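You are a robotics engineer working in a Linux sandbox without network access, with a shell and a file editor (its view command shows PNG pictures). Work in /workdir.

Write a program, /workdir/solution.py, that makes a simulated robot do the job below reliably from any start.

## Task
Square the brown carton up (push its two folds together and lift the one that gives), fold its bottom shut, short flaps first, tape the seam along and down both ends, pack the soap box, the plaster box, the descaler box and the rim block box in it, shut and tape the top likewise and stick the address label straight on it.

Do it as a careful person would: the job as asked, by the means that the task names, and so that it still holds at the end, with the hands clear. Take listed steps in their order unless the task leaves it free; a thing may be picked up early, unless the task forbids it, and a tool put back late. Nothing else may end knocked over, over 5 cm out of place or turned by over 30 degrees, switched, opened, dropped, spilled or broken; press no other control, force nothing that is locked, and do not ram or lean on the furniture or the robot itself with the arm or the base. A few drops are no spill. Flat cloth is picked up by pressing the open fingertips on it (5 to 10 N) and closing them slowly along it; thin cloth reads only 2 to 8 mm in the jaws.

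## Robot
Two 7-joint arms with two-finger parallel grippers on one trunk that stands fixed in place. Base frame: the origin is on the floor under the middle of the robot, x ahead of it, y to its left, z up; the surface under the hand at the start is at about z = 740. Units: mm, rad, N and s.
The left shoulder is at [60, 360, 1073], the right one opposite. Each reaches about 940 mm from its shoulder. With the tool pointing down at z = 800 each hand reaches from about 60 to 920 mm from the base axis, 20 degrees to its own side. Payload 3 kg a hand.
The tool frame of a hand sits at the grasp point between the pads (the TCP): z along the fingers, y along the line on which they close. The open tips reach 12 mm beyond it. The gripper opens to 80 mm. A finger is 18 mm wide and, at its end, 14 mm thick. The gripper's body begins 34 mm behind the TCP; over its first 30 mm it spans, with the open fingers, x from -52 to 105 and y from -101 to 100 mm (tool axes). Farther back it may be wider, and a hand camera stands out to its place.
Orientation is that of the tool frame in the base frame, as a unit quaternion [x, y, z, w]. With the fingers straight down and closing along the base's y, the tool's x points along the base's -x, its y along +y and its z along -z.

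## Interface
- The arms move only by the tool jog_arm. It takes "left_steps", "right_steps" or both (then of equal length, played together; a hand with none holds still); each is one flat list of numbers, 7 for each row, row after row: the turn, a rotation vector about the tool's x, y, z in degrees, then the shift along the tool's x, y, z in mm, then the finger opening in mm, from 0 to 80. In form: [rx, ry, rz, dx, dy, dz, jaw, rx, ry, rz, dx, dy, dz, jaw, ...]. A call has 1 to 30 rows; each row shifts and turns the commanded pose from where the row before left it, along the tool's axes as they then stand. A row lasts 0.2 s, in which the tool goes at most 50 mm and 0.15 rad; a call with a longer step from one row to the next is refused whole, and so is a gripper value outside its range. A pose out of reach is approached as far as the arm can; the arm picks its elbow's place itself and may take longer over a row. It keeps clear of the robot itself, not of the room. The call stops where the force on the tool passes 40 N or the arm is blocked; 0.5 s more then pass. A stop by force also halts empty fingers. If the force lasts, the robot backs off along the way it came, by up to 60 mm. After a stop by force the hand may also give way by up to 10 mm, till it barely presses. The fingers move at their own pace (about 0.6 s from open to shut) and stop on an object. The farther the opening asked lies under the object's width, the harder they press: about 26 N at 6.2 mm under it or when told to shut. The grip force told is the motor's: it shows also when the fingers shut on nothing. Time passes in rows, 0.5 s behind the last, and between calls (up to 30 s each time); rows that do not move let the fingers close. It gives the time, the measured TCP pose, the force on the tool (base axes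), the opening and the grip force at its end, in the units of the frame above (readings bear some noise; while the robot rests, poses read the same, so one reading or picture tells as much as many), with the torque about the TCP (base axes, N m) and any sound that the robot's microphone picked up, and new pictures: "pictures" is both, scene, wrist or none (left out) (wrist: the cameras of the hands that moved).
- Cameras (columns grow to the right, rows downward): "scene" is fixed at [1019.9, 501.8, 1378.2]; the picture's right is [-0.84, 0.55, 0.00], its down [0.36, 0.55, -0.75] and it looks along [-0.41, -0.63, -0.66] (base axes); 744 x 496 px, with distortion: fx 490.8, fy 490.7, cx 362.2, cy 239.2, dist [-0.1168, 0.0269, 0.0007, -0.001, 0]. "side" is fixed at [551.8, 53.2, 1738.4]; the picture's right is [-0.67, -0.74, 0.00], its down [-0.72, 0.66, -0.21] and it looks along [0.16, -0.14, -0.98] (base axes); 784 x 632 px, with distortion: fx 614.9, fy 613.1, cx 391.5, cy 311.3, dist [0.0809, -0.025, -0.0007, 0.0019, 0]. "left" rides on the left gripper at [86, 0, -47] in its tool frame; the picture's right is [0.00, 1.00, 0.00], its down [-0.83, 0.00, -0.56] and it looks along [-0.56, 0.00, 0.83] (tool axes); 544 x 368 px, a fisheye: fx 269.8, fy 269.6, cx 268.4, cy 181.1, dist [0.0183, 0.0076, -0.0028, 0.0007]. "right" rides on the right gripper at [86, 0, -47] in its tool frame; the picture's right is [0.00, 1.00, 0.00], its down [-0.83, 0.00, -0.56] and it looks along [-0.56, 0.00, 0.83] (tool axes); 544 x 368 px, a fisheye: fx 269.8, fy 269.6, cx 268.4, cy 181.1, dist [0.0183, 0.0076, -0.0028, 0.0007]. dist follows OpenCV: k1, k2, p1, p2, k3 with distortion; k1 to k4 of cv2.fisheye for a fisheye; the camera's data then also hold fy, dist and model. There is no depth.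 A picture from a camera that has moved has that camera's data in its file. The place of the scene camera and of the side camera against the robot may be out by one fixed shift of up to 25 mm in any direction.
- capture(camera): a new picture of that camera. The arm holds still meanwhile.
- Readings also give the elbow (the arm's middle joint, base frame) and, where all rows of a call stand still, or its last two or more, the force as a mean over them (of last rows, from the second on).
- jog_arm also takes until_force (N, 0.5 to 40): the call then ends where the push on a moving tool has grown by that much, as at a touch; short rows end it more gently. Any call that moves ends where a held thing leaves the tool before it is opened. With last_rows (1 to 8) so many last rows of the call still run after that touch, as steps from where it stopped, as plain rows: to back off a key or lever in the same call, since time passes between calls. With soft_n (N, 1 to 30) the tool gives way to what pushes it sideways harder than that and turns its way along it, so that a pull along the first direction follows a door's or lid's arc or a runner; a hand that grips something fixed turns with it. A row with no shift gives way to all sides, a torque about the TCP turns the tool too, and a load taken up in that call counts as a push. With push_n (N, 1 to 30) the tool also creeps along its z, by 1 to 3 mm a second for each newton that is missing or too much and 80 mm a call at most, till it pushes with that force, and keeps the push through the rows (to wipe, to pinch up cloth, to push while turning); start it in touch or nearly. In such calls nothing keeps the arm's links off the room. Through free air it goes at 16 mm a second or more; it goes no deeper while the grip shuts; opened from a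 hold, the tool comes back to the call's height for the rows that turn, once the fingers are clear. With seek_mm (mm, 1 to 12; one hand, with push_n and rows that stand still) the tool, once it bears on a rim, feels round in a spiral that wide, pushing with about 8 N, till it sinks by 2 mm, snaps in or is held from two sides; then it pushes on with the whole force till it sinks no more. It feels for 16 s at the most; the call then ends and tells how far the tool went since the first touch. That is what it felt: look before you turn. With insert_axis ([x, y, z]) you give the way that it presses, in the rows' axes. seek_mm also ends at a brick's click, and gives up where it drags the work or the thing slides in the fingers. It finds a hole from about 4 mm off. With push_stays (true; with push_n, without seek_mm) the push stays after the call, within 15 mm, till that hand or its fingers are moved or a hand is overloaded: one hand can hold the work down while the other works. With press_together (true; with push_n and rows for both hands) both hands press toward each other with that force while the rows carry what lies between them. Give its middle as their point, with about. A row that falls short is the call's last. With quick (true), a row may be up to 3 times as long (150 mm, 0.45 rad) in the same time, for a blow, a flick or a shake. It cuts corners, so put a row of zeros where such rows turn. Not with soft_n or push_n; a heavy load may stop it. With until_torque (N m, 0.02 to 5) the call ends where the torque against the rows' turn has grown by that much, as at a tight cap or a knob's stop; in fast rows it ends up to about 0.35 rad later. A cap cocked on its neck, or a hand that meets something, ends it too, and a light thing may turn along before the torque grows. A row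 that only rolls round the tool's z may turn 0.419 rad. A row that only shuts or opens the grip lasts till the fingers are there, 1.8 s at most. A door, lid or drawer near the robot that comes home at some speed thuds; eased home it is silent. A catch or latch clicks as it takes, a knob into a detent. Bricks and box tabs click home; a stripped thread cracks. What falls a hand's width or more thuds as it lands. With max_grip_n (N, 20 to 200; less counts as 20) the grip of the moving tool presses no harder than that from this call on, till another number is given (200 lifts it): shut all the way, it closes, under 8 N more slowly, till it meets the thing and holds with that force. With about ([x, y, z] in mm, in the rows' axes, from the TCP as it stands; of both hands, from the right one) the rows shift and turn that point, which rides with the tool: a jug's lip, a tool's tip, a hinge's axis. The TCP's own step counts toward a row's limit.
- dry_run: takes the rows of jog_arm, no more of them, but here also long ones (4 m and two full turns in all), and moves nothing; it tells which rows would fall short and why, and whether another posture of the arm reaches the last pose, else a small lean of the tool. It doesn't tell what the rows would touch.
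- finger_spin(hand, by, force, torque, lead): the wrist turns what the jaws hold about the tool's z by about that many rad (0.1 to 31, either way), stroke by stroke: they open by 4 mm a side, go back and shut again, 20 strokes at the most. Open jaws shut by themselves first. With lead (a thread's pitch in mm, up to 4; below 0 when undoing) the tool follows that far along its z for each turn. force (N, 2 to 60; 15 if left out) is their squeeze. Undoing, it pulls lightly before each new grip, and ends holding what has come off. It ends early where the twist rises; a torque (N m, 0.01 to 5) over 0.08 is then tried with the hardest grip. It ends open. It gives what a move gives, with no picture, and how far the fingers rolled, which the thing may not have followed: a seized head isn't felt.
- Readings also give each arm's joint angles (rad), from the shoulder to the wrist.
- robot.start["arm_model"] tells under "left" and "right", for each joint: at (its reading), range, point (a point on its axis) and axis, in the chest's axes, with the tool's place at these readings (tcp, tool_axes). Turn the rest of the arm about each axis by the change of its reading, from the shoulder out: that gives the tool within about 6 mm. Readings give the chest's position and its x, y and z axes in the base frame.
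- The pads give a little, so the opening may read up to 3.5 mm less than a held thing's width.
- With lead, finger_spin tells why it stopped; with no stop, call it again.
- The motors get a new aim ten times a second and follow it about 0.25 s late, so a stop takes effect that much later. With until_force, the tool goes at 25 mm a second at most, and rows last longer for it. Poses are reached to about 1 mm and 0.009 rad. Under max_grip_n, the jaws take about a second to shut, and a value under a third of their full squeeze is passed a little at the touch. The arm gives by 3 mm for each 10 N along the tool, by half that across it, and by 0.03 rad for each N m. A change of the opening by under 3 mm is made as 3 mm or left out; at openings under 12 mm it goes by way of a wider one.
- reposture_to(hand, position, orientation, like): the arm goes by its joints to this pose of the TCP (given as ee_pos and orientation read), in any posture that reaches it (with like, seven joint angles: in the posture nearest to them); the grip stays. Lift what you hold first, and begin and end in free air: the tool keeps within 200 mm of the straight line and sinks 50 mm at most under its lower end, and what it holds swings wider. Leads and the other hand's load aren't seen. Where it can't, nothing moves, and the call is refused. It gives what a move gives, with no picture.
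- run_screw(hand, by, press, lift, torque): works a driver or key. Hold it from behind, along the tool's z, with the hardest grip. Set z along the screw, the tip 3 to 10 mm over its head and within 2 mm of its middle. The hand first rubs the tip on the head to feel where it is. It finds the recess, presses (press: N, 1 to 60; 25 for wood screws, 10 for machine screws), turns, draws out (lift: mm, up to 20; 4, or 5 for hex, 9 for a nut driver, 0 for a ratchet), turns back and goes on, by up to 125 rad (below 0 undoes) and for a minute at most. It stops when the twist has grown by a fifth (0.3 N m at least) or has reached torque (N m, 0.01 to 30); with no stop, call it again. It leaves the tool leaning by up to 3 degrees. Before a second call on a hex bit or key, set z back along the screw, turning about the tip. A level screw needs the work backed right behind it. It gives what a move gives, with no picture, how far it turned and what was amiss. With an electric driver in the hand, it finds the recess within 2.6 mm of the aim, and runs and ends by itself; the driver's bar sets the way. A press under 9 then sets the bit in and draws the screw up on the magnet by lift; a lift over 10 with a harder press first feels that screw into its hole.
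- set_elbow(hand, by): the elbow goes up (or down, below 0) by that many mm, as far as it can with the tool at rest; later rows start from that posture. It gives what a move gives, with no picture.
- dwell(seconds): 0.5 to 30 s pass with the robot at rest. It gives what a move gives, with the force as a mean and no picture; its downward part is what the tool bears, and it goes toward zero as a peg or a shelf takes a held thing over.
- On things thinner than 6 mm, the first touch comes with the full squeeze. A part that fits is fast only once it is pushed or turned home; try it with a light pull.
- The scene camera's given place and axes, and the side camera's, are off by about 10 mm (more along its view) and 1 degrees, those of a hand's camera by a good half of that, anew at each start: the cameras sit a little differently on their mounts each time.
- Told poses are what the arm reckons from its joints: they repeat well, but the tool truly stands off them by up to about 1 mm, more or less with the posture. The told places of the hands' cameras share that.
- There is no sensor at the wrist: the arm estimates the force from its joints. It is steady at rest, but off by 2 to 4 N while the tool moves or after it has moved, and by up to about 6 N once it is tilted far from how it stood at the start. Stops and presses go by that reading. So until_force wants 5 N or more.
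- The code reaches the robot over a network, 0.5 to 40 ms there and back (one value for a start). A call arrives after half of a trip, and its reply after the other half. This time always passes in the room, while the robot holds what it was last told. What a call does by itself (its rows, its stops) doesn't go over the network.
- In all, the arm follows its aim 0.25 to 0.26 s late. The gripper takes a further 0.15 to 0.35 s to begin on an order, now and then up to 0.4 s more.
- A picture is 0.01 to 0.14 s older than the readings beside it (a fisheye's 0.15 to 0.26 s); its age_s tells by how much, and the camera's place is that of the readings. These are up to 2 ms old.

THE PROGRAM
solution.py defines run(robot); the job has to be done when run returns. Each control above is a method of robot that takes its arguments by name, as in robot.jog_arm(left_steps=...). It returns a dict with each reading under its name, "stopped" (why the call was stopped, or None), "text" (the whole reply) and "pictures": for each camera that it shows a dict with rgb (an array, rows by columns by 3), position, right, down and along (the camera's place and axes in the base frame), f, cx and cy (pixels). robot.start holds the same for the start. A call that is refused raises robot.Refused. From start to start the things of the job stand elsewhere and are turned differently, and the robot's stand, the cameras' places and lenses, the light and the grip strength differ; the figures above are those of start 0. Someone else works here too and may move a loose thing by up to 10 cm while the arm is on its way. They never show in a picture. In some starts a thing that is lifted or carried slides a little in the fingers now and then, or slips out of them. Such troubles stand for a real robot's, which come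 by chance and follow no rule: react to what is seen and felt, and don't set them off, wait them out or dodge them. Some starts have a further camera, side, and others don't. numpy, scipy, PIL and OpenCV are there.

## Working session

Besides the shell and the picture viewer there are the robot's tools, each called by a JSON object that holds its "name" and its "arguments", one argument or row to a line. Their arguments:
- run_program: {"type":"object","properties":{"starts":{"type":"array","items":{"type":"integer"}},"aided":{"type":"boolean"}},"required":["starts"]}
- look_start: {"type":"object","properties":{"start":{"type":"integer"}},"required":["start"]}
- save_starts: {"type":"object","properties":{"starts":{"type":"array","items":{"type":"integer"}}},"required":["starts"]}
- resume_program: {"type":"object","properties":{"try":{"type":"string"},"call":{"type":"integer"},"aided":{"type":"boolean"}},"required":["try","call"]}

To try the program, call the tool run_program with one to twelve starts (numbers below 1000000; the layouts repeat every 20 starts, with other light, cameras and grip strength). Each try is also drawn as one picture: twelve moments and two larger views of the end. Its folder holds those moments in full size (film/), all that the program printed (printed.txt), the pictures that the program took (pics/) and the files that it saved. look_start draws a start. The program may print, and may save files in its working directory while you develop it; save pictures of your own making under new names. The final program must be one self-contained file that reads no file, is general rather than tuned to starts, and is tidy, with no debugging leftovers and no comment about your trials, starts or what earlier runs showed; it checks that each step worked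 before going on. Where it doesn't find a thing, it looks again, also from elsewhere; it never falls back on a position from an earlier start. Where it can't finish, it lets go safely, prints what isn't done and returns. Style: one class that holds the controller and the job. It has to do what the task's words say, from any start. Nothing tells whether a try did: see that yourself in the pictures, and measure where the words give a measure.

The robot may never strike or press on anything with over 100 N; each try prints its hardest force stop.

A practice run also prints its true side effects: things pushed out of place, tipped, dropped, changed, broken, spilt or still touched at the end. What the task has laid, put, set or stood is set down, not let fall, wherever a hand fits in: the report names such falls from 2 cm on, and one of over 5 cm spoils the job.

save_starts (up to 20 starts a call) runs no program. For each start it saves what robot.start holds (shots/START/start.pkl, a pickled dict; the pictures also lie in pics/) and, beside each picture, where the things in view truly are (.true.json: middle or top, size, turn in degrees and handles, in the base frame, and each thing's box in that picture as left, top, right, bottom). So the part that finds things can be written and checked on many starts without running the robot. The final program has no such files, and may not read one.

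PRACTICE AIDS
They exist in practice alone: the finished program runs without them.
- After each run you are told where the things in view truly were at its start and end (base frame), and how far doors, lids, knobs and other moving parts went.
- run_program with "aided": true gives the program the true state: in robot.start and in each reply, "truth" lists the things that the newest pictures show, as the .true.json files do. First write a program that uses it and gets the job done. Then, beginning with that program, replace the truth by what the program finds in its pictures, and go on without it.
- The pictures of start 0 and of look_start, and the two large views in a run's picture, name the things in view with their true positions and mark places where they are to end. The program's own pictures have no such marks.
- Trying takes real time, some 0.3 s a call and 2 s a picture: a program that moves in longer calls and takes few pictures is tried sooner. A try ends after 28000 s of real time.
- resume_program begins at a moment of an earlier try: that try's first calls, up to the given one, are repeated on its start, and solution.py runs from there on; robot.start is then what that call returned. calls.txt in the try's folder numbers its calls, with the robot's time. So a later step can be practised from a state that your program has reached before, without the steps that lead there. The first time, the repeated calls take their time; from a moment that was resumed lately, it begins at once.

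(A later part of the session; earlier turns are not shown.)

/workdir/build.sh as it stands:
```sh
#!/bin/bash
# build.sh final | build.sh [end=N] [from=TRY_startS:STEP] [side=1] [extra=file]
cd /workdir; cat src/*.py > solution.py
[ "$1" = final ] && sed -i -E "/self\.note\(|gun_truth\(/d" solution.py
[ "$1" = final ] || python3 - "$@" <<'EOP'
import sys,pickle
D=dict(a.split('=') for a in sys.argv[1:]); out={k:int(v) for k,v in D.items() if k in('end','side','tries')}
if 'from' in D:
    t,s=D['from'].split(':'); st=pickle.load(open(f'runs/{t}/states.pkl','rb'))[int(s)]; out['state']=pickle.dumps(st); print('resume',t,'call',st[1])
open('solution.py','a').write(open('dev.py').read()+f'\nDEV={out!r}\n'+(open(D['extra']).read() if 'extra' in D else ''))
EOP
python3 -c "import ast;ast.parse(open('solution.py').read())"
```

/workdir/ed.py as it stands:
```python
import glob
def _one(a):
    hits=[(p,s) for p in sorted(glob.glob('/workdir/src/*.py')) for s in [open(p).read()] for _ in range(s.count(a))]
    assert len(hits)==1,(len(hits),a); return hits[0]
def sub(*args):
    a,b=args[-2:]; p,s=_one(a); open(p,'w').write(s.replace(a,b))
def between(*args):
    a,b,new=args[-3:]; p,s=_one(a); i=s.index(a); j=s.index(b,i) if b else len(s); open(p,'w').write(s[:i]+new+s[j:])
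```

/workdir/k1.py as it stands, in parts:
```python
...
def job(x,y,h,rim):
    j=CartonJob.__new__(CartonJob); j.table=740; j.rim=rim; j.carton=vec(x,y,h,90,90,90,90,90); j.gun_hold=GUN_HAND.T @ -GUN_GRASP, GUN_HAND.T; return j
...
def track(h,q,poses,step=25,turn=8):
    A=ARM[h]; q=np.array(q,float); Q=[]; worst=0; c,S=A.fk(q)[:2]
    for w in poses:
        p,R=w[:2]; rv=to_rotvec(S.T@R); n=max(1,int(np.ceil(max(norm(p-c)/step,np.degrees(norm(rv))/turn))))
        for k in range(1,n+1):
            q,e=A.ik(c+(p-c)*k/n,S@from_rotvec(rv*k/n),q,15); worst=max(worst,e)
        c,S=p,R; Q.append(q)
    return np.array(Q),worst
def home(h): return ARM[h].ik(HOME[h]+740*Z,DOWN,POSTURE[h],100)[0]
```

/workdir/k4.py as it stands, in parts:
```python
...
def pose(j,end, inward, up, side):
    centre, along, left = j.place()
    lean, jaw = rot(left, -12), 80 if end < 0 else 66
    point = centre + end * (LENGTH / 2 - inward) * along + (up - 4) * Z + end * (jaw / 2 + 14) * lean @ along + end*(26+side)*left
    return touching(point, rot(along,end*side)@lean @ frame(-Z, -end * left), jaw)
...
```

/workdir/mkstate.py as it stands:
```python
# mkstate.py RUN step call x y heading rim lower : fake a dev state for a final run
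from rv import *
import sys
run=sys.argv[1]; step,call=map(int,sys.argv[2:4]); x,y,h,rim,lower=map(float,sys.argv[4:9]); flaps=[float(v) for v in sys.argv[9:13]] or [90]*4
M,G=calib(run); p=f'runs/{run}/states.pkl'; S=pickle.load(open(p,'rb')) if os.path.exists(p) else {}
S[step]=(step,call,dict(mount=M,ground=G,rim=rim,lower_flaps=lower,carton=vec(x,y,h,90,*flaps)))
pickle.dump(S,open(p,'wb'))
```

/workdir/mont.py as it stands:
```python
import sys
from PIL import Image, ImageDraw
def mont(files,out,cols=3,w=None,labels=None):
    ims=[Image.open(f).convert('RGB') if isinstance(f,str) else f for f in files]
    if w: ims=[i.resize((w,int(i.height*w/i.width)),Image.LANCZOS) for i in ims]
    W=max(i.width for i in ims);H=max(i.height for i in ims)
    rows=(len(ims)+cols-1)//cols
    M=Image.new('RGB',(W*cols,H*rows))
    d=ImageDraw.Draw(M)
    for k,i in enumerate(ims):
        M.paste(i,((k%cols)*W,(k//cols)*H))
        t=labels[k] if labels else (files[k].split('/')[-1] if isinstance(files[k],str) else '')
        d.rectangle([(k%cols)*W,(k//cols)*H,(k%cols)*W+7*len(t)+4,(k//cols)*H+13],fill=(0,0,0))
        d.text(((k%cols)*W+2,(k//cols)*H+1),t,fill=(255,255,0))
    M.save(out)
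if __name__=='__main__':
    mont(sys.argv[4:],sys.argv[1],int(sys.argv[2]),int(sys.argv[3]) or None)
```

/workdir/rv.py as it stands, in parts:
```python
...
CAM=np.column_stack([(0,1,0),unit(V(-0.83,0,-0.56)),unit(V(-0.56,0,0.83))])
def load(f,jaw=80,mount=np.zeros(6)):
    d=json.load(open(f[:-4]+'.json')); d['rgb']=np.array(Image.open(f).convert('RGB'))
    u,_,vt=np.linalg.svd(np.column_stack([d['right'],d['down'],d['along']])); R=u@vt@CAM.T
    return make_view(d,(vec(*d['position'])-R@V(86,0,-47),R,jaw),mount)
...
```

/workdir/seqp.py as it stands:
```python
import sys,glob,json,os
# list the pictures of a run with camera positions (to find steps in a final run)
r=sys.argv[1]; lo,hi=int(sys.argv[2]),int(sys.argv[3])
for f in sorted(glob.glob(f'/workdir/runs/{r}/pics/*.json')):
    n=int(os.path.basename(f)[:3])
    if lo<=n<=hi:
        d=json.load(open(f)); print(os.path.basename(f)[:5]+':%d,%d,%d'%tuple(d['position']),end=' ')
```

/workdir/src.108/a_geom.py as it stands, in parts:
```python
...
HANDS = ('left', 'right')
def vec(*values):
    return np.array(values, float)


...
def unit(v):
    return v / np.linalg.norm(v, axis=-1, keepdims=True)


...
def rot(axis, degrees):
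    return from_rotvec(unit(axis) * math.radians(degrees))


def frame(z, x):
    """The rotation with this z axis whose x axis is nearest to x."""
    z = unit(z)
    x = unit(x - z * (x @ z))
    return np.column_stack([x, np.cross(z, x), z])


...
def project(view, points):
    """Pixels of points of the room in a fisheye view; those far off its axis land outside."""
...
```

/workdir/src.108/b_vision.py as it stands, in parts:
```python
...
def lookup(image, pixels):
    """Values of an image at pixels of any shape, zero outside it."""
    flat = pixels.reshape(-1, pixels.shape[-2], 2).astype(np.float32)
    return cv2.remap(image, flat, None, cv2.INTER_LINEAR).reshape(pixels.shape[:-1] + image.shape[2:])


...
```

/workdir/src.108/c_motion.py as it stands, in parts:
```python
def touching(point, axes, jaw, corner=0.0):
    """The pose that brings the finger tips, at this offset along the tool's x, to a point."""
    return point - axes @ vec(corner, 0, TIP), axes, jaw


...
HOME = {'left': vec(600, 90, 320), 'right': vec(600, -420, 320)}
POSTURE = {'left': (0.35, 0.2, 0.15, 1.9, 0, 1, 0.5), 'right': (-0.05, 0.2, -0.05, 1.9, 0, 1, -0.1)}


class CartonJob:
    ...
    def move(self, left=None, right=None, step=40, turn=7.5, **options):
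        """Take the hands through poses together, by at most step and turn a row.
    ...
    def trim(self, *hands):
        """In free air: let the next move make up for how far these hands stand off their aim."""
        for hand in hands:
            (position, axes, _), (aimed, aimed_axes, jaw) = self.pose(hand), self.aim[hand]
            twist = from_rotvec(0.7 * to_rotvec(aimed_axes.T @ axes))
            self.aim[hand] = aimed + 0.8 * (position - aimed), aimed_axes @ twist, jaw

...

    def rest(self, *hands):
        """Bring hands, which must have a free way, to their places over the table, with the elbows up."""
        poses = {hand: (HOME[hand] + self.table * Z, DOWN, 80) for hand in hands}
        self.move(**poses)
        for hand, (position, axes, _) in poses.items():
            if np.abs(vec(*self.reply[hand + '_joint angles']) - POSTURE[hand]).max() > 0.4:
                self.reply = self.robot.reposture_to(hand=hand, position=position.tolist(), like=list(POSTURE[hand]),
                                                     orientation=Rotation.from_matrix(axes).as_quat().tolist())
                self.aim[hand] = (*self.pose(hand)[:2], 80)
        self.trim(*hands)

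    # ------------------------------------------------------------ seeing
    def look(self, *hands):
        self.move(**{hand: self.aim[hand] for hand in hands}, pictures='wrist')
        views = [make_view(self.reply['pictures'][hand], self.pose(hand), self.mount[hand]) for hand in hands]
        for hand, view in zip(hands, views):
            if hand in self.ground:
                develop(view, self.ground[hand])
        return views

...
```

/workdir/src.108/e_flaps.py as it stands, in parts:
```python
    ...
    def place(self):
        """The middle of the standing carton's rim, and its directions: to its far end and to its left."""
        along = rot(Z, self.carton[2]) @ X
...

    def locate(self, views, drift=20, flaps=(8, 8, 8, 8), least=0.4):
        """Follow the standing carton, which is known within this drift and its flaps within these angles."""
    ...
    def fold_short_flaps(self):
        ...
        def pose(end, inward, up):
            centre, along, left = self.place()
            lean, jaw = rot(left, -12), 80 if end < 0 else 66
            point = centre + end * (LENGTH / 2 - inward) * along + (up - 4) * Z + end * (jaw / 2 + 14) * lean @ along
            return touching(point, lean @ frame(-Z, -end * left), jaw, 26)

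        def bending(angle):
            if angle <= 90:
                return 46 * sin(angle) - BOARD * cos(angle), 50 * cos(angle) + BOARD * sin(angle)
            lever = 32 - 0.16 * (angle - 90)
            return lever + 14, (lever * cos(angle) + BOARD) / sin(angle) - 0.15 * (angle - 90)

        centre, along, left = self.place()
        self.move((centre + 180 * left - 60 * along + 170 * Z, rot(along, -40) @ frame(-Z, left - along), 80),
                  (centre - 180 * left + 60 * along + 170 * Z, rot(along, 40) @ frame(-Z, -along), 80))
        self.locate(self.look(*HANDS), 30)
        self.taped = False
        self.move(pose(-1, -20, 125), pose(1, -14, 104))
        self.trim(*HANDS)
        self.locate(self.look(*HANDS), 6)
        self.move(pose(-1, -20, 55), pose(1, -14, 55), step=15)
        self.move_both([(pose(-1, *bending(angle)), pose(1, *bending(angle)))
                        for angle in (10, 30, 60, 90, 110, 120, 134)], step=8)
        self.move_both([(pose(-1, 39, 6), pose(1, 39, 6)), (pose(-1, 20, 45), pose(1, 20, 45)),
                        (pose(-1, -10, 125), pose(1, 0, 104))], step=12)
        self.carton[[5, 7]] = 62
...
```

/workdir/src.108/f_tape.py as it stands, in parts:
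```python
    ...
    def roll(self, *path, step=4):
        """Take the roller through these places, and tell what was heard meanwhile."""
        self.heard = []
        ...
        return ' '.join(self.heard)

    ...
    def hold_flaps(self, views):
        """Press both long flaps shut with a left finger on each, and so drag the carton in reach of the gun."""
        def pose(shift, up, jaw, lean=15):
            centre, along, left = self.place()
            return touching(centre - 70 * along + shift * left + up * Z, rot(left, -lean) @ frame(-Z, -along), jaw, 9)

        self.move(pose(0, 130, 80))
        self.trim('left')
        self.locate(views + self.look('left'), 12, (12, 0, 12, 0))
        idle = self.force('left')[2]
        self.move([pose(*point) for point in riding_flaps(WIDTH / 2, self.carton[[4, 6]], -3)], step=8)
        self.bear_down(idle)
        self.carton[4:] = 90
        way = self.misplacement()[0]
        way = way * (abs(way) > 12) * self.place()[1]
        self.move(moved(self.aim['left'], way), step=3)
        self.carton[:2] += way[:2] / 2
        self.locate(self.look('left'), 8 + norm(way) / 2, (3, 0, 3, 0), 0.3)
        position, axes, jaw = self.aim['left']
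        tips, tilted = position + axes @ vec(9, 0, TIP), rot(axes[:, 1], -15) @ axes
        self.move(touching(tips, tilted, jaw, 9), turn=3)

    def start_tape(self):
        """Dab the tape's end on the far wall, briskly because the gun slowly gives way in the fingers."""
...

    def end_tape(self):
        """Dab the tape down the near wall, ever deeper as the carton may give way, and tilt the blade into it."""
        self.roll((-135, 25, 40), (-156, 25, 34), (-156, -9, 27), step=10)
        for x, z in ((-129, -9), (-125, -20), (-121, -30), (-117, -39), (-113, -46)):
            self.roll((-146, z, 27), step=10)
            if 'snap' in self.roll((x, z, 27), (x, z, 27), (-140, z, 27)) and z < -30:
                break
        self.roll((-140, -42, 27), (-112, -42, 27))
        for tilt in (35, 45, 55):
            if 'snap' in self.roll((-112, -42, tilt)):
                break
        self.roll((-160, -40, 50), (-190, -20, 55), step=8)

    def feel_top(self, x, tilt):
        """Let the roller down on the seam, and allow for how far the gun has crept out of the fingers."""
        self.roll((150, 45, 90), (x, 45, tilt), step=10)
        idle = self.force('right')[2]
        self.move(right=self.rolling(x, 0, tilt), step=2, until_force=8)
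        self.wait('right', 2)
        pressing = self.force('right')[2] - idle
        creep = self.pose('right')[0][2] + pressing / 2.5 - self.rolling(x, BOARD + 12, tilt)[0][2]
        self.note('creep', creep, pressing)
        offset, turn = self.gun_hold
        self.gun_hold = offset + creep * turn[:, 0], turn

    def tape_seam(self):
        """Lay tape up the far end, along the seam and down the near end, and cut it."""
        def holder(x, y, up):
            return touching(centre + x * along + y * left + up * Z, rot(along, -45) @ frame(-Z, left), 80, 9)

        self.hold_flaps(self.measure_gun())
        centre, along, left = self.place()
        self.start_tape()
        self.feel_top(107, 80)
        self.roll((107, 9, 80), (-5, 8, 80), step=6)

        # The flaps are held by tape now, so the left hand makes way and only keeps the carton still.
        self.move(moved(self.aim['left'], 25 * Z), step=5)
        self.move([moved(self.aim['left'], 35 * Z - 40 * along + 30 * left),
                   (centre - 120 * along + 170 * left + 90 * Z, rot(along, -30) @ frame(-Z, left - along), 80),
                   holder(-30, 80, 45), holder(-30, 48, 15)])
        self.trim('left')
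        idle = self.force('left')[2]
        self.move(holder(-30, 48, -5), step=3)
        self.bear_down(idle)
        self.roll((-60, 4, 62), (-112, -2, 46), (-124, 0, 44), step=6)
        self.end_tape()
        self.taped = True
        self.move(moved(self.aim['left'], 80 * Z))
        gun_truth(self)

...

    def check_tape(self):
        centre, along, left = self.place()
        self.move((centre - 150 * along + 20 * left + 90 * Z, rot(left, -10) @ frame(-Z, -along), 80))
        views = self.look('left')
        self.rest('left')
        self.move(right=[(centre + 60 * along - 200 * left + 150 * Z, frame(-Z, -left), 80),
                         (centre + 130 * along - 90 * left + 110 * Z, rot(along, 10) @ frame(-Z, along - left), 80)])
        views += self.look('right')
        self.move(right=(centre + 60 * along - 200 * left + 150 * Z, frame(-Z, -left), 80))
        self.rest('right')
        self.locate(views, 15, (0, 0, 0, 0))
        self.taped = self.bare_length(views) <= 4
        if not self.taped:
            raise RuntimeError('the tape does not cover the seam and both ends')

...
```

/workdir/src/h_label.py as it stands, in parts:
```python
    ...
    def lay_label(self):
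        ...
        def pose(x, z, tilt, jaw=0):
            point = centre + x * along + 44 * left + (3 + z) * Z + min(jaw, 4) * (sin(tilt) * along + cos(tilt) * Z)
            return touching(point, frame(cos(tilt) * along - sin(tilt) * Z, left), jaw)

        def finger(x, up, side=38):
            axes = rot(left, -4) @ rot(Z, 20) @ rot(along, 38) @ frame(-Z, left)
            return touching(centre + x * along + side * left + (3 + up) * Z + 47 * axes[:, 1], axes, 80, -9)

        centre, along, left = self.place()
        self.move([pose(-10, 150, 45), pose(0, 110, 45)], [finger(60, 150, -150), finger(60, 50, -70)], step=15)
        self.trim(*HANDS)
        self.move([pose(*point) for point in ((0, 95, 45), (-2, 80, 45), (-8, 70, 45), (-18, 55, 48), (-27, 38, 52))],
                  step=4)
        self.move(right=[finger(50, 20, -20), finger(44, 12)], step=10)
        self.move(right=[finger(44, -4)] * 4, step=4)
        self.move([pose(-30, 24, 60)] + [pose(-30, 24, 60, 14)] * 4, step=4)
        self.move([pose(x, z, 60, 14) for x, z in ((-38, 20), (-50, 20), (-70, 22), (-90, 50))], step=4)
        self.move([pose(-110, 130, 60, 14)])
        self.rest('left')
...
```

```bash
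cd /workdir; cat tw.py; python3 tw.py 110; cat tq.sh; ./tq.sh 110_start303 4 | head -60
```

```text
import re,sys,glob
for f in sorted(sum([glob.glob(f'/workdir/runs/{p}*/log.txt') for p in sys.argv[1:]],[])):
    out=[];on=False;step=''
    for l in open(f):
        if l.startswith('== ') and l[3].isdigit(): step=l.split()[1]
        if 'NOTE creep' in l: on=True; out=[f'{f.split("/")[-2][4:]} s{step} creep {l.split()[2]}:']; continue
        if on and ' roll:' in l:
            w=re.search(r'\|r .*? w(\d+)',l); h=re.search(r'heard: ([a-z, ]+)',l)
            out.append(w[1]+(''.join(x[0] for x in h[1].replace(',','').split() if x in('rip','snap')) if h else ''))
        if on and ('return_gun' in l or 'TROUBLE' in l): print(' '.join(out)); on=False
start300 s4 creep 6.8: 22rrr 22rrr 23rr 22 22 22r 22 23r 23 23r 23 24 24 24 24 25 25s 23 22
start303 s4 creep 0.0: 22rrr 24rrr 24rr 22 22 23 23 24 24 24r 24 25 25 25 26 26 26 26 23 22s
start305 s4 creep 12.9: 22rrr 24rrr 24rr 22 22 23 23 23 23 24r 24 24 24 25 25 25 25s 23 22
#!/bin/bash
# tq.sh TRY_startS step : the near-end part of the taping
awk "/^== $2 /{p=1} /^== $(($2+1)) /{p=0} p" /workdir/runs/$1/log.txt | awk '/creep/{p=1} p' | grep -E "roll:|creep|bear_down|contrast" | sed -E 's/ q-?[0-9.]+,[-0-9.,]+//g; s/ TR.* c=/ c=/; s/ TR.*//; s/^\[([0-9]+)\] [0-9]+s [a-z_]+:[0-9]+/\1/; s/ w[0-9]+//; s/heard: ?//g; s/\|r //' | cut -c1-${W:-110} | tr '\n' ';'; echo
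  NOTE creep 0.0 2.5;121 688,-184,1134 F1,-4,10 ! rip, rip, rip c=686.5,-186.0;125 |l 681,-130,944 F-1,1,18 c=686.5,-186.0;126 |l 681,-131,944 F-1,1,19 c=686.5,-186.0;127 528,-118,1101 F-2,-4,3 ! rip, rip, rip c=687.0,-185.5;128 471,-94,1084 F0,-1,-2 ! rip, rip c=687.0,-185.5;129 404,-67,1034 F-1,-2,-7 c=687.0,-185.5;130 413,-70,1034 F-2,-2,-5 c=687.0,-185.5;131 419,-72,1034 F-1,-2,-7 c=687.0,-185.5;132 413,-70,1024 F-0,-2,-5 c=687.0,-185.5;133 418,-72,1024 F-2,-4,-7 c=687.0,-185.5;134 413,-70,1014 F-3,-4,-6 c=687.0,-185.5;135 418,-73,1014 F-2,-3,-6 ! rip c=687.0,-185.5;136 413,-71,1004 F0,-1,-6 c=687.0,-185.5;137 418,-73,1005 F-2,-3,-5 c=687.0,-185.5;138 412,-71,998 F-3,-1,-6 c=687.0,-185.5;139 418,-73,998 F-2,-3,-6 c=687.0,-185.5;140 443,-83,1001 F-6,-1,-6 c=687.0,-185.5;141 460,-90,1022 F-4,-3,-7 c=687.0,-185.5;142 482,-98,1045 F-11,-1,-1 c=687.0,-185.5;143 510,-109,1062 F-8,1,-0 c=689.5,-187.5;144 439,-82,1082 F-3,-3,-6 c=689.5,-187.5;146 504,-326,1229 F-2,-2,-5 ! snap c=690.0,-187.5;  NOTE contrast 22.3,22.3,22.5,22.3,23.7,21.4,22.1,19.1,21.1,21.6,21.4,23.3,22.3,20.2,18.3,19.5,19.0,19.3;  NOTE contrast 89.8,91.2,91.8,91.6,92.2,92.7,91.2,91.3,91.3,90.3,88.3,87.8,89.3,92.1,90.5,90.5,92.2,90.3;  NOTE contrast 60.5,58.7,56.0,54.1,50.7,49.9,46.8,44.8,43.6,42.2,39.7,38.4,36.9,35.6;
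```

```bash
cd /workdir; python3 - <<'EOF'
from ed import *
sub('''        for hand, (position, axes, _) in poses.items():
            if np.abs(vec(*self.reply[hand + '_joint angles']) - POSTURE[hand]).max() > 0.4:
                self.reply = self.robot.reposture_to(hand=hand, position=position.tolist(), like=list(POSTURE[hand]),
                                                     orientation=Rotation.from_matrix(axes).as_quat().tolist())
                self.aim[hand] = (*self.pose(hand)[:2], 80)
        self.trim(*hands)
''','''        for hand in hands:
            self.repose(hand, POSTURE[hand])
        self.trim(*hands)
''')
sub('''    def rest(self, *hands):''','''    def repose(self, hand, posture):
        """In free air: bring an arm's joints near this posture, while its hand stays where it is."""
        position, axes, jaw = self.aim[hand]
        if np.abs(vec(*self.reply[hand + '_joint angles']) - posture).max() > 0.4:
            self.reply = self.robot.reposture_to(hand=hand, position=position.tolist(), like=list(posture),
                                                 orientation=Rotation.from_matrix(axes).as_quat().tolist())
            self.aim[hand] = (*self.pose(hand)[:2], jaw)

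    def rest(self, *hands):''')
sub('''-0.05, 1.9, 0, 1, -0.1)}
''','''-0.05, 1.9, 0, 1, -0.1)}
RIGHT_ELBOW_OUT = -0.7, 0.25, 0.65, 1.95, 0.7, 1, -0.1
''')
sub('''            return touching(point, lean @ frame(-Z, -end * left), jaw, 26)
''','''            return touching(point + 32 * end * left, rot(along, 6 * end) @ lean @ frame(-Z, -end * left), jaw)
''')
sub('''        self.locate(self.look(*HANDS), 30)
        self.taped = False
''','''        self.repose('right', RIGHT_ELBOW_OUT)
        self.locate(self.look(*HANDS), 30)
        self.taped = False
''')
between('    def end_tape(self):','    def feel_top(','''    def end_tape(self, snug):
        """Dab the tape down the near wall, ever deeper as the carton may give way, and tilt the blade into it.

        The gun's nose sinks meanwhile, which shows in how far it prises the jaws beyond their snug opening.
        """
        def dab(x, z, back, step):
            self.gun_hold = [rot(Z, 3 * max(0, self.pose('right')[2] - snug)) @ part for part in hold]
            self.roll((back, z, 27), step=10)
            return self.roll((x, z, 27), (x, z, 27), (-140, z, 27), step=step)

        hold, heard = self.gun_hold, ''
        self.roll((-135, 25, 40), (-156, 25, 34), (-156, -9, 27), step=10)
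        dab(-129, -9, -146, 4)
        dab(-125, -20, -146, 4)
        for x, z in ((-121, -30), (-117, -39), (-113, -46)):
            if 'snap' not in heard or z > -40:
                heard += dab(x, z, -146, 4)
        for x in (-115, -111, -107):
            if 'rip' not in heard and 'snap' not in heard:
                heard += dab(x, -40, -152, 45)
        self.roll((-140, -42, 27), (-112, -42, 27))
        for tilt in (35, 45, 55):
            if 'snap' in self.roll((-112, -42, tilt)):
                break
        self.roll((-160, -40, 50), (-190, -20, 55), step=8)
        self.gun_hold = hold

''')
sub('''        centre, along, left = self.place()
        self.start_tape()
''','''        (centre, along, left), snug = self.place(), self.pose('right')[2]
        self.start_tape()
''')
sub('self.end_tape()','self.end_tape(snug)')
sub('(3, 0, 3, 0), 0.3)','(3, 0, 3, 0), 0.2)')
between('    def check_tape(self):','        self.locate(views, 15, (0, 0, 0, 0))','''    def check_tape(self):
        centre, along, left = self.place()
        self.move((centre - 150 * along + 20 * left + 90 * Z, rot(left, -10) @ frame(-Z, -along), 80))
        views = self.look('left')
        self.rest('left')
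        self.locate(views, 20, (0, 0, 0, 0), 0)
        centre, along, left = self.place()
        beside = centre + 60 * along - 200 * left + 150 * Z, frame(-Z, -left), 80
        beyond = centre + 150 * along - 90 * left + 60 * Z, rot(along, 10) @ frame(-Z, along - 0.6 * left), 80
        self.move(right=[beside, beyond])
        views += self.look('right')
        self.move(right=beside)
        self.rest('right')
''')
EOF
python3 mkstate.py 108_start303 11 484 678 -182 -19 842 90 0 0 0 0; python3 seqp.py 108_start303 480 545; ./build.sh from=108_start303:11 side=1
```

```text
480_l:664,-76,1017 480_r:499,-460,1088 484_l:619,108,1057 486_l:623,254,1056 495_l:618,110,1055 497_l:623,256,1056 502_l:681,142,871 510_r:499,-460,1088 517_l:665,-75,1017 517_r:499,-460,1088 525_l:499,59,1090 525_r:498,-390,1090 537_l:500,60,1090 537_r:499,-390,1090 540_l:645,101,1009 540_r:583,-371,1049 542_l:500,-59,1010 542_r:814,-291,1011 resume 108_start303 call 484
```

```bash
cd /workdir; python3 - <<'EOF'
from ed import *
sub('self.locate(views, 20, (0, 0, 0, 0), 0)','self.locate(views, 20, (0, 0, 0, 0), 0.2)')
EOF
sed -n '478,483p' runs/108_start303/calls.txt | tr '\n' ';'; python3 mkstate.py 108_start303 11 481 678 -182 -19 842 90 0 0 0 0; ./build.sh from=108_start303:11 side=1
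```

```text
478 1061.4 s jog_arm;479 1063.4 s jog_arm;480 1064.1 s jog_arm;481 1069.8 s jog_arm;482 1073.1 s jog_arm;483 1073.8 s jog_arm;resume 108_start303 call 481
```

{"name": "resume_program", "arguments": {
  "try": "108_start303",
  "call": 481,
  "aided": true
}}

```text
start 303: the program ran to its end; ended at 2167 s after 572 calls; force stops 0; side effects: none; picture: runs/115_start303/film.png
truly, at the start (base frame, mm): brown carton middle [738.0, -201.0, 742.0], turned -91.0 degrees; soap box middle [785.0, 3.0, 755.0], turned -68.0 degrees; brown carton inside top [693.0, -201.0, 828.0], turned -91.0 degrees; plaster box middle [767.0, 138.0, 753.0], turned -103.0 degrees; descaler box middle [666.0, 27.0, 757.0], turned -90.0 degrees; rim block box middle [640.0, 200.0, 756.0], turned -115.0 degrees; address label middle [895.0, 99.0, 815.0], turned -88.0 degrees; brown carton front bottom flap middle [644.0, -200.0, 742.0], turned to 0.0 degrees (shut 90.0, open 0.0); brown carton left bottom flap middle [648.0, -165.0, 749.0], turned to 0.0 degrees (shut 90.0, open 0.0); brown carton back bottom flap middle [641.0, -370.0, 752.0], turned to 0.0 degrees (shut 90.0, open 0.0); brown carton right bottom flap middle [644.0, -405.0, 745.0], turned to -0.0 degrees (shut 90.0, open 0.0); brown carton left wall middle [738.0, -166.0, 749.0], turned to 2.0 degrees (shut 90.0, open 0.0); brown carton back wall middle [734.0, -371.0, 752.0], turned to 178.0 degrees (shut 90.0, open 0.0); brown carton right wall middle [734.0, -407.0, 745.0], turned to 2.0 degrees (shut 90.0, open 0.0); brown carton left top flap middle [828.0, -168.0, 749.0], turned to 0.0 degrees (shut 90.0, open 0.0); brown carton front top flap middle [831.0, -203.0,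 742.0], turned to 0.0 degrees (shut 90.0, open 0.0)
truly, at the end (base frame, mm): brown carton middle [713.0, -105.0, 792.0], turned -19.0 degrees; plaster box middle [676.0, -212.0, 790.0], turned -111.0 degrees; rim block box middle [752.0, -239.0, 763.0], turned -111.0 degrees; address label middle [895.0, 99.0, 815.0], turned -88.0 degrees; brown carton back top flap middle [671.0, -229.0, 843.0], turned to 90.2 degrees (shut 90.0, open 0.0); brown carton back wall middle [657.0, -269.0, 792.0], turned to 90.5 degrees (shut 90.0, open 0.0); brown carton left top flap middle [611.0, -161.0, 839.0], turned to 90.0 degrees (shut 90.0, open 0.0); brown carton front top flap middle [699.0, -146.0, 843.0], turned to 90.3 degrees (shut 90.0, open 0.0); brown carton right top flap middle [759.0, -213.0, 839.0], turned to 90.0 degrees (shut 90.0, open 0.0); brown carton left wall middle [570.0, -147.0, 792.0], turned to 89.5 degrees (shut 90.0, open 0.0); brown carton back bottom flap middle [671.0, -229.0, 742.0], turned to 90.0 degrees (shut 90.0, open 0.0); brown carton right wall middle [800.0, -227.0, 792.0], turned to 89.5 degrees (shut 90.0, open 0.0); brown carton left bottom flap middle [611.0, -161.0, 745.0], turned to 89.7 degrees (shut 90.0, open 0.0); brown carton front bottom flap middle [699.0, -146.0, 742.0], turned to 90.0 degrees (shut 90.0, open 0.0); brown carton right bottom flap middle [759.0, -213.0, 745.0], turned to 89.7 degrees (shut 90.0, open 0.0); label feeder middle [921.0, 100.0, 777.0], turned -88.0 degrees
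truly, parts that move: brown carton front bottom flap turns from 90 (shut) to 0 (open) degrees: 0 at the start, 0 to 90.3 on the way, 90 at the end; brown carton left bottom flap turns from 90 (shut) to 0 (open) degrees: 0 at the start, 0 to 90 on the way, 89.7 at the end; brown carton back bottom flap turns from 90 (shut) to 0 (open) degrees: 0 at the start, 0 to 90.3 on the way, 90 at the end; brown carton right bottom flap turns from 90 (shut) to 0 (open) degrees: -0 at the start, -0 to 90 on the way, 89.7 at the end; brown carton left wall turns from 90 (shut) to 0 (open) degrees: 2 at the start, 2 to 89.5 on the way, 89.5 at the end; brown carton back wall turns from 90 (shut) to 0 (open) degrees: 178 at the start, 90.5 to 178 on the way, 90.5 at the end; brown carton right wall turns from 90 (shut) to 0 (open) degrees: 2 at the start, 2 to 89.5 on the way, 89.5 at the end; brown carton left top flap turns from 90 (shut) to 0 (open) degrees: 0 at the start, 0 to 135.3 on the way, 90 at the end
Trouble: the tape does not cover the seam and both ends
Trouble: the tape does not cover the seam and both ends
Trouble: the tape does not cover the seam and both ends
Trouble: the tape does not cover the seam and both ends
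Trouble: the tape does not cover the seam and both ends
Trouble: the tape does not cover the seam and both ends
```

```bash
cd /workdir; grep -E "fold_short" runs/115_start303/log.txt | cut -c1-200 | head -14; python3 tw.py 115; grep -E "contrast|creep" runs/115_start303/log.txt | cut -c1-130 | head -12
```

```text
[482] 1072s fold_short_flaps:913 |l 680,6,1013 F0,1,-1 w80 q0.1,0.6,0.3,1.5,0.6,1.1,-1.0 |r 676,-371,1012 F0,-2,-0 w80 q-0.2,0.2,0.1,2.0,0.8,1.0,-0.3 TR fB90 kB90 lB90 fT-1 kT1 lT0 rT1 kW92 lW88 rW88 
[485] 1075s fold_short_flaps:916 |l 680,7,1013 F0,1,-0 w80 q0.1,0.6,0.3,1.5,0.6,1.1,-1.0 |r 676,-371,1012 F0,-3,-2 w80 q-0.7,0.3,0.6,2.0,0.7,0.9,-0.3 TR fB90 kB90 lB90 rB90 fT-1 kT1 lT0 rT1 kW92 lW88 
[486] 1079s fold_short_flaps:918 |l 479,-152,964 F-0,-1,-1 w80 q0.7,0.4,0.2,1.9,-0.2,0.6,-0.9 |r 855,-209,964 F0,-3,-0 w66 q-0.1,0.9,0.4,1.1,-0.4,1.0,-0.9 TR fB90 kB90 lB90 rB90 fT-1 kT1 lT0 rT1 kW92 
[488] 1079s fold_short_flaps:920 |l 479,-152,964 F0,-0,-1 w80 q0.7,0.4,0.2,1.9,-0.2,0.6,-0.9 |r 855,-209,964 F0,-3,0 w66 q-0.1,0.9,0.4,1.1,-0.4,1.0,-0.9 TR lB90 rB90 fT-1 kT1 lT0 rT1 kW92 lW88 rW88 fw
[489] 1081s fold_short_flaps:921 |l 482,-152,894 F-1,1,0 w80 q0.7,0.5,0.2,2.0,-0.2,0.5,-0.8 |r 856,-210,915 F2,0,1 w66 q-0.1,0.9,0.4,1.1,-0.4,0.9,-0.9 TR lB90 rB90 fT-1 kT1 lT0 rT4 kW92 lW88 rW88 fw=7
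[490] 1086s fold_short_flaps:922 |l 540,-171,817 F2,-0,6 w80 q0.7,0.8,0.2,1.7,-0.3,0.4,-0.8 |r 805,-192,836 F-1,-1,5 w66 q-0.1,0.9,0.4,1.4,-0.5,0.6,-0.8 TR kB90 lB90 rB90 fT-1 kT1 lT135 rT133 kW92 lW8
[491] 1090s fold_short_flaps:924 |l 492,-155,964 F-0,1,-0 w80 q0.7,0.4,0.2,1.9,-0.2,0.6,-0.9 |r 843,-205,964 F-0,-2,-1 w66 q-0.1,0.8,0.4,1.2,-0.4,0.9,-0.9 TR kB90 lB90 rB90 fT-1 kT-1 lT70 rT68 kW92 lW
[493] 1090s fold_short_flaps:927 |l 492,-155,964 F-0,1,0 w80 q0.7,0.4,0.2,1.9,-0.2,0.6,-0.9 |r 843,-205,964 F0,-2,-1 w66 q-0.1,0.8,0.4,1.2,-0.4,0.9,-0.9 TR fB90 kB90 lB90 rB90 fT-1 kT-1 lT70 rT68 kW92
start303 s13 creep 8.4: 22rrr 24rrrr 24r 22 22 23r 23 24 24 26rsr 26 27srsr 30r 30 30s 24 22
start303 s13 creep 10.0: 22rrr 24rrr 24rr 22 22 22 22 23r 23 25r 25 27sr 28 28 28s 24 22
start303 s13 creep 8.9: 22rrr 24rrrr 24rr 22 22 23r 23 24r 24 26rsr 26 27srsr 29r 29s 24 22
start303 s13 creep 10.0: 22rrr 24rrr 24rr 22 22 23r 23 23r 23 25r 25 27sr 28r 28 29s 24 22
start303 s13 creep 8.8: 22rrr 24rrr 24rr 22 22 23 23 24r 24 26rsr 26 27srsr 30r 30s 24 22
start303 s13 creep 9.8: 22rrr 24rrr 24rr 22 22 23 23 24r 24 25r 25 27sr 29r 29 29s 24 22
  NOTE creep 8.4 4.1
  NOTE contrast 0.0,0.0,0.0,0.0,0.0,0.0,20.8,20.4,22.8,21.9,18.5,17.2,19.2,19.9,23.1,21.9,21.1,21.8
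  NOTE contrast 85.9,87.1,89.3,90.4,88.0,87.0,91.7,88.0,85.6,87.0,87.8,88.1,85.4,85.5,87.6,88.0,87.8,86.5
  NOTE contrast 54.5,51.5,49.1,48.2,46.8,45.3,44.4,42.6,41.4,38.5,37.1,34.9,33.4,32.8
  NOTE creep 10.0 3.5
  NOTE contrast 0.0,0.0,0.0,0.0,0.0,0.0,0.0,22.7,23.0,21.5,23.1,18.9,17.7,17.9,21.8,19.0,21.6,22.1
  NOTE contrast 87.2,86.9,87.7,85.5,86.3,86.6,87.6,86.9,85.5,85.9,86.9,85.2,85.5,84.4,84.6,86.8,86.7,88.3
  NOTE contrast 55.4,51.0,50.3,48.2,45.8,45.4,43.0,41.6,40.4,38.1,35.8,34.5,32.9,32.1
  NOTE creep 8.9 3.9
  NOTE contrast 0.0,0.0,0.0,0.0,0.0,0.0,23.1,22.3,20.8,23.3,23.7,21.9,22.3,21.5,23.0,22.5,24.4,23.7
  NOTE contrast 86.5,88.4,90.4,88.2,86.3,85.2,88.6,90.1,88.0,83.8,83.6,86.4,85.5,86.5,85.7,86.3,86.4,87.2
  NOTE contrast 54.2,51.5,50.2,49.5,47.4,44.7,44.1,43.0,40.1,38.2,38.4,34.4,33.4,33.1
```

```bash
cd /workdir; grep -E "FIT.*locate" runs/115_start303/log.txt | cut -c1-100 | sed -n '8,16p'; grep -n "check_tape" runs/115_start303/log.txt | head -8 | cut -c1-120; ls runs/115_start303/ | grep fit | sed -n '60,90p' | tr '\n' ' '
```

```text
  FIT21 locate:854 brown 679.2,-182.8,-19.7,90.2,42.2,86.5,38.4,83.7 q0.83 from 678,-184,-19,90,44,8
  FIT22 locate:854 brown 679.4,-182.5,-19.6,90.2,89.0,90.0,89.1,90.0 q0.72 from 679,-183,-20,90,90,9
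  FIT23 locate:854 brown 682.3,-184.8,-19.6,89.5,89.0,90.0,89.1,90.0 q0.86 from 679,-183,-20,90,89,9
  FIT24 locate:854 brown 682.6,-184.7,-19.3,89.6,89.0,90.0,89.1,90.0 q0.74 from 682,-185,-20,89,89,9
  FIT30 locate:854 brown 680.4,-183.8,-18.8,90.5,95.8,94.9,89.3,84.2 q0.91 from 681,-184,-19,90,95,8
  FIT39 locate:854 brown 681.7,-184.3,-19.6,90.6,87.6,94.9,86.5,84.2 q0.95 from 680,-184,-19,90,96,9
  FIT40 locate:854 brown 681.9,-182.5,-20.8,90.3,87.6,90.0,88.2,90.0 q0.69 from 682,-184,-20,91,90,9
  FIT41 locate:854 brown 683.5,-184.7,-19.6,89.2,87.6,90.0,88.2,90.0 q0.81 from 682,-183,-21,90,88,9
  FIT42 locate:854 brown 683.7,-184.5,-19.5,88.9,87.6,90.0,88.2,90.0 q0.72 from 684,-185,-20,89,88,9
119:[596] 1308s check_tape:1218 |l 545,-113,932 F0,1,3 w80 q0.6,0.5,0.2,1.8,-0.2,0.7,0.6 TR fB90 kB90 lB90 rB90 fT90 kT9
120:[598] 1309s check_tape:1219 |l 544,-114,932 F0,2,2 w80 q0.6,0.5,0.2,1.8,-0.2,0.7,0.6 TR fB90 kB90 lB90 rB90 fT90 kT9
123:[600] 1317s check_tape:1225 |r 794,-321,902 F-0,-1,-1 w80 q-0.5,0.8,0.6,1.4,-0.4,0.9,-2.1 TR fB90 kB90 lB90 rB90 fT9
124:[602] 1318s check_tape:1226 |r 794,-321,902 F-0,-1,-1 w80 q-0.5,0.8,0.6,1.4,-0.4,0.9,-2.0 TR fB90 kB90 lB90 rB90 fT9
125:[603] 1320s check_tape:1227 |r 671,-394,992 F1,-2,-1 w80 q-0.5,0.3,0.5,1.9,-0.2,1.0,-1.2 TR fB90 kB90 lB90 rB90 fT90
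213:[687] 1478s check_tape:1218 |l 549,-110,931 F-0,0,0 w80 q0.6,0.5,0.2,1.8,-0.2,0.7,0.6 TR fB90 kB90 lB90 rB90 fT90 kT
214:[689] 1479s check_tape:1219 |l 549,-110,931 F-1,-1,0 w80 q0.6,0.5,0.2,1.8,-0.2,0.7,0.6 TR fB90 kB90 lB90 rB90 fT90 k
217:[691] 1485s check_tape:1225 |r 795,-320,902 F3,-1,-2 w80 q-0.4,0.8,0.6,1.4,-0.3,0.9,-2.1 TR fB90 kB90 lB90 rB90 fT90
fit036.pkl fit037.pkl fit037_0.png fit038.pkl fit038_0.png fit039.pkl fit039_0.png fit039_1.png fit040.pkl fit040_0.png fit041.pkl fit041_0.png fit042.pkl fit042_0.png fit042_1.png fit043.pkl fit044.pkl fit045.pkl fit046.pkl fit047.pkl fit048.pkl fit048_0.png fit048_1.png fit049.pkl fit050.pkl fit051.pkl fit052.pkl fit053.pkl fit054.pkl fit055.pkl fit055_0.png 
```

```bash
cd /workdir; P=runs/115_start303; python3 mont.py v/a.png 2 700 $P/fit024_0.png $P/fit024_1.png
```

```text
(no output)
```

View /workdir/v/a.png

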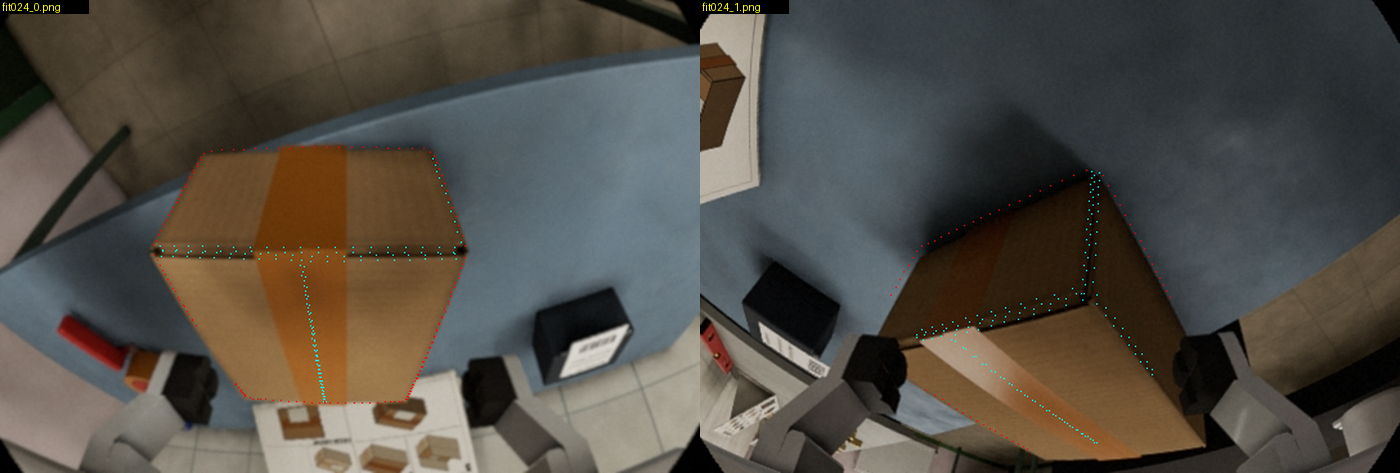

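```bash
cd /workdir; cat > k5.py <<'EOF'
from rv import *
from k2 import track,home
import copy
v0=load(sorted(glob.glob('runs/108_start303/pics/*_right.png'))[3])
def mk(p,R):
    v=copy.copy(v0); v.origin=p+R@V(86,0,-47); v.axes=R@CAM; v.tool=(p,R,80); return v
dist=cv2.distanceTransform(v0.free,cv2.DIST_L2,3)
for a,l,z,lean,k in product((130,150),(-90,-70,-50),(60,80),(0,10,20),(0.4,0.6,1.0)):
    worst=0; m=99; gr=99
    for rim,c in ((842,(684,-185,-19)),(926,(695,-185,-19))):
        j=job(*c,rim); centre,along,left=j.place()
        P=(centre+a*along+l*left+z*Z, rot(along,lean)@frame(-Z,along-k*left),80)
        Q,e=track('right',home('right'),[(centre + 60 * along - 200 * left + 150 * Z, frame(-Z, -left)),P]); worst=max(worst,e)
        pts=(centre+123.5*along-np.outer(range(12,48,2),Z))[:,None]+np.outer((-52,-14,14,52),left)
        v=mk(*P[:2]); m=min(m,lookup(dist,project(v,pts)).min()); gr=min(gr,np.degrees(np.arcsin(unit(v.origin-pts[-1].mean(0))@along)))
    if worst<1 and m>15 and gr>20: print(a,l,z,lean,k,'margin',round(m),'angle',round(gr),Q[-1])
EOF
python3 k5.py
```

```text
130 -90 60 10 0.4 margin 19 angle 24 [-0.15  0.62  0.24  1.43  0.03  1.04 -2.4 ]
130 -90 60 20 0.4 margin 42 angle 24 [-0.22  0.6   0.28  1.5   0.21  0.95 -2.54]
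130 -90 60 20 0.6 margin 29 angle 22 [-0.21  0.6   0.26  1.5   0.22  0.95 -2.39]
130 -90 80 10 0.4 margin 36 angle 22 [-0.15  0.61  0.23  1.4   0.03  1.08 -2.4 ]
130 -90 80 10 0.6 margin 22 angle 20 [-0.13  0.6   0.21  1.4   0.05  1.08 -2.25]
130 -90 80 20 0.4 margin 57 angle 22 [-0.22  0.58  0.28  1.48  0.21  0.99 -2.53]
130 -90 80 20 0.6 margin 48 angle 21 [-0.2   0.58  0.26  1.48  0.23  0.99 -2.38]
130 -70 60 10 0.4 margin 23 angle 25 [-0.13  0.65  0.24  1.38  0.02  1.05 -2.37]
130 -70 60 20 0.4 margin 44 angle 25 [-0.2   0.63  0.29  1.46  0.19  0.95 -2.5 ]
130 -70 60 20 0.6 margin 35 angle 23 [-0.18  0.62  0.27  1.46  0.21  0.96 -2.35]
130 -70 80 0 0.4 margin 18 angle 23 [-0.05  0.68  0.2   1.25 -0.13  1.22 -2.27]
130 -70 80 10 0.4 margin 41 angle 23 [-0.12  0.63  0.24  1.36  0.02  1.09 -2.37]
130 -70 80 10 0.6 margin 29 angle 21 [-0.11  0.63  0.22  1.36  0.03  1.09 -2.22]
130 -70 80 20 0.4 margin 63 angle 24 [-0.2   0.61  0.29  1.44  0.2   0.99 -2.5 ]
130 -70 80 20 0.6 margin 57 angle 22 [-0.18  0.6   0.27  1.44  0.21  1.   -2.34]
130 -50 60 10 0.4 margin 27 angle 27 [-0.1   0.68  0.25  1.33  0.    1.07 -2.34]
130 -50 60 10 0.6 margin 17 angle 24 [-0.09  0.68  0.23  1.33  0.02  1.07 -2.19]
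130 -50 60 10 1.0 margin 23 angle 20 [-0.06  0.68  0.2   1.33  0.04  1.07 -1.95]
130 -50 60 20 0.4 margin 50 angle 27 [-0.18  0.65  0.3   1.42  0.17  0.96 -2.47]
130 -50 60 20 0.6 margin 45 angle 25 [-0.16  0.65  0.28  1.42  0.19  0.96 -2.32]
130 -50 60 20 1.0 margin 47 angle 21 [-0.14  0.65  0.25  1.42  0.21  0.96 -2.08]
130 -50 80 0 0.4 margin 25 angle 24 [-0.02  0.72  0.21  1.19 -0.14  1.25 -2.25]
130 -50 80 10 0.4 margin 46 angle 25 [-0.1   0.67  0.25  1.31  0.01  1.11 -2.34]
130 -50 80 10 0.6 margin 39 angle 23 [-0.08  0.66  0.23  1.31  0.02  1.11 -2.19]
130 -50 80 20 0.4 margin 73 angle 25 [-0.17  0.63  0.29  1.4   0.18  1.   -2.46]
130 -50 80 20 0.6 margin 67 angle 23 [-0.16  0.63  0.27  1.4   0.19  1.   -2.31]
150 -90 60 20 0.4 margin 26 angle 29 [-0.22  0.67  0.28  1.39  0.18  1.   -2.53]
150 -90 60 20 0.6 margin 19 angle 27 [-0.21  0.67  0.26  1.39  0.2   1.   -2.38]
150 -90 60 20 1.0 margin 34 angle 23 [-0.18  0.67  0.23  1.39  0.22  1.   -2.14]
150 -90 80 10 0.4 margin 21 angle 27 [-0.14  0.68  0.23  1.28  0.02  1.13 -2.4 ]
150 -90 80 10 1.0 margin 22 angle 21 [-0.11  0.68  0.18  1.28  0.05  1.13 -2.02]
150 -90 80 20 0.4 margin 44 angle 27 [-0.22  0.65  0.28  1.37  0.19  1.04 -2.52]
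150 -90 80 20 0.6 margin 40 angle 25 [-0.2   0.65  0.26  1.36  0.2   1.04 -2.37]
150 -90 80 20 1.0 margin 49 angle 22 [-0.18  0.65  0.23  1.36  0.23  1.04 -2.13]
150 -70 60 10 1.0 margin 22 angle 24 [-0.09  0.72  0.19  1.26  0.04  1.11 -1.99]
150 -70 60 20 0.4 margin 31 angle 30 [-0.2   0.7   0.29  1.35  0.17  1.   -2.49]
150 -70 60 20 0.6 margin 29 angle 28 [-0.18  0.69  0.27  1.35  0.18  1.   -2.34]
150 -70 60 20 1.0 margin 46 angle 24 [-0.16  0.69  0.24  1.35  0.21  1.01 -2.11]
150 -70 80 10 0.4 margin 25 angle 28 [-0.12  0.71  0.24  1.23  0.01  1.15 -2.37]
150 -70 80 10 0.6 margin 19 angle 26 [-0.11  0.71  0.22  1.23  0.02  1.15 -2.22]
150 -70 80 10 1.0 margin 35 angle 22 [-0.08  0.71  0.19  1.23  0.04  1.15 -1.99]
150 -70 80 20 0.4 margin 52 angle 28 [-0.19  0.68  0.29  1.33  0.17  1.04 -2.49]
150 -70 80 20 0.6 margin 48 angle 27 [-0.18  0.67  0.27  1.33  0.19  1.04 -2.33]
150 -70 80 20 1.0 margin 61 angle 23 [-0.16  0.67  0.23  1.33  0.21  1.05 -2.1 ]
150 -50 60 0 1.0 margin 16 angle 25 [ 0.01  0.82  0.15  1.07 -0.12  1.27 -1.87]
150 -50 60 10 0.6 margin 18 angle 30 [-0.08  0.76  0.23  1.2   0.01  1.12 -2.19]
150 -50 60 10 1.0 margin 37 angle 25 [-0.06  0.75  0.2   1.2   0.03  1.12 -1.96]
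150 -50 60 20 0.4 margin 38 angle 32 [-0.17  0.72  0.3   1.31  0.15  1.01 -2.46]
150 -50 60 20 0.6 margin 44 angle 30 [-0.16  0.72  0.28  1.3   0.17  1.01 -2.31]
150 -50 60 20 1.0 margin 61 angle 26 [-0.13  0.72  0.25  1.3   0.19  1.01 -2.08]
150 -50 80 0 1.0 margin 27 angle 23 [ 0.01  0.81  0.15  1.03 -0.11  1.31 -1.87]
150 -50 80 10 0.4 margin 34 angle 29 [-0.09  0.75  0.25  1.18 -0.01  1.17 -2.34]
150 -50 80 10 0.6 margin 33 angle 27 [-0.08  0.74  0.23  1.18  0.01  1.17 -2.19]
150 -50 80 10 1.0 margin 51 angle 24 [-0.06  0.74  0.2   1.17  0.03  1.17 -1.96]
150 -50 80 20 0.4 margin 60 angle 30 [-0.17  0.71  0.29  1.28  0.16  1.05 -2.45]
150 -50 80 20 0.6 margin 62 angle 28 [-0.15  0.7   0.27  1.28  0.17  1.05 -2.3 ]
150 -50 80 20 1.0 margin 76 angle 24 [-0.13  0.7   0.24  1.28  0.19  1.05 -2.07]
```

```bash
cd /workdir; python3 - <<'EOF'
from ed import *
sub('centre + 150 * along - 90 * left + 60 * Z, rot(along, 10) @','centre + 150 * along - 50 * left + 80 * Z, rot(along, 20) @')
between('        def dab(x, z, back, step):','        self.roll((-140, -42, 27), (-112','''        def dab(x, z, back=-146, step=4):
            self.gun_hold = [rot(Z, 3 * np.clip(self.pose('right')[2] - snug, 0, 3)) @ part for part in hold]
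            self.roll((back, z, 27), step=10)
            return self.roll((x, z, 27), (x, z, 27), (-140, z, 27), step=step)

        hold, heard = self.gun_hold, ''
        self.roll((-135, 25, 40), (-156, 25, 34), (-156, -9, 27), step=10)
        dab(-129, -9)
        dab(-126, -20)
        for x, z in ((-123, -30), (-120, -39), (-117, -46)):
            if 'snap' not in heard or z > -40:
                heard += dab(x, z)
        for x in (-115, -111, -107):
            if 'rip' not in heard and 'snap' not in heard:
                heard += dab(x, -40, -152, 45)
''')
sub('self.roll((-140, -42, 27), (-112, -42, 27))','self.roll((-140, -42, 27), (-116, -42, 27))')
sub("self.roll((-112, -42, tilt))","self.roll((-116, -42, tilt))")
EOF
./build.sh end=5 tries=2
```

```text
(no output)
```

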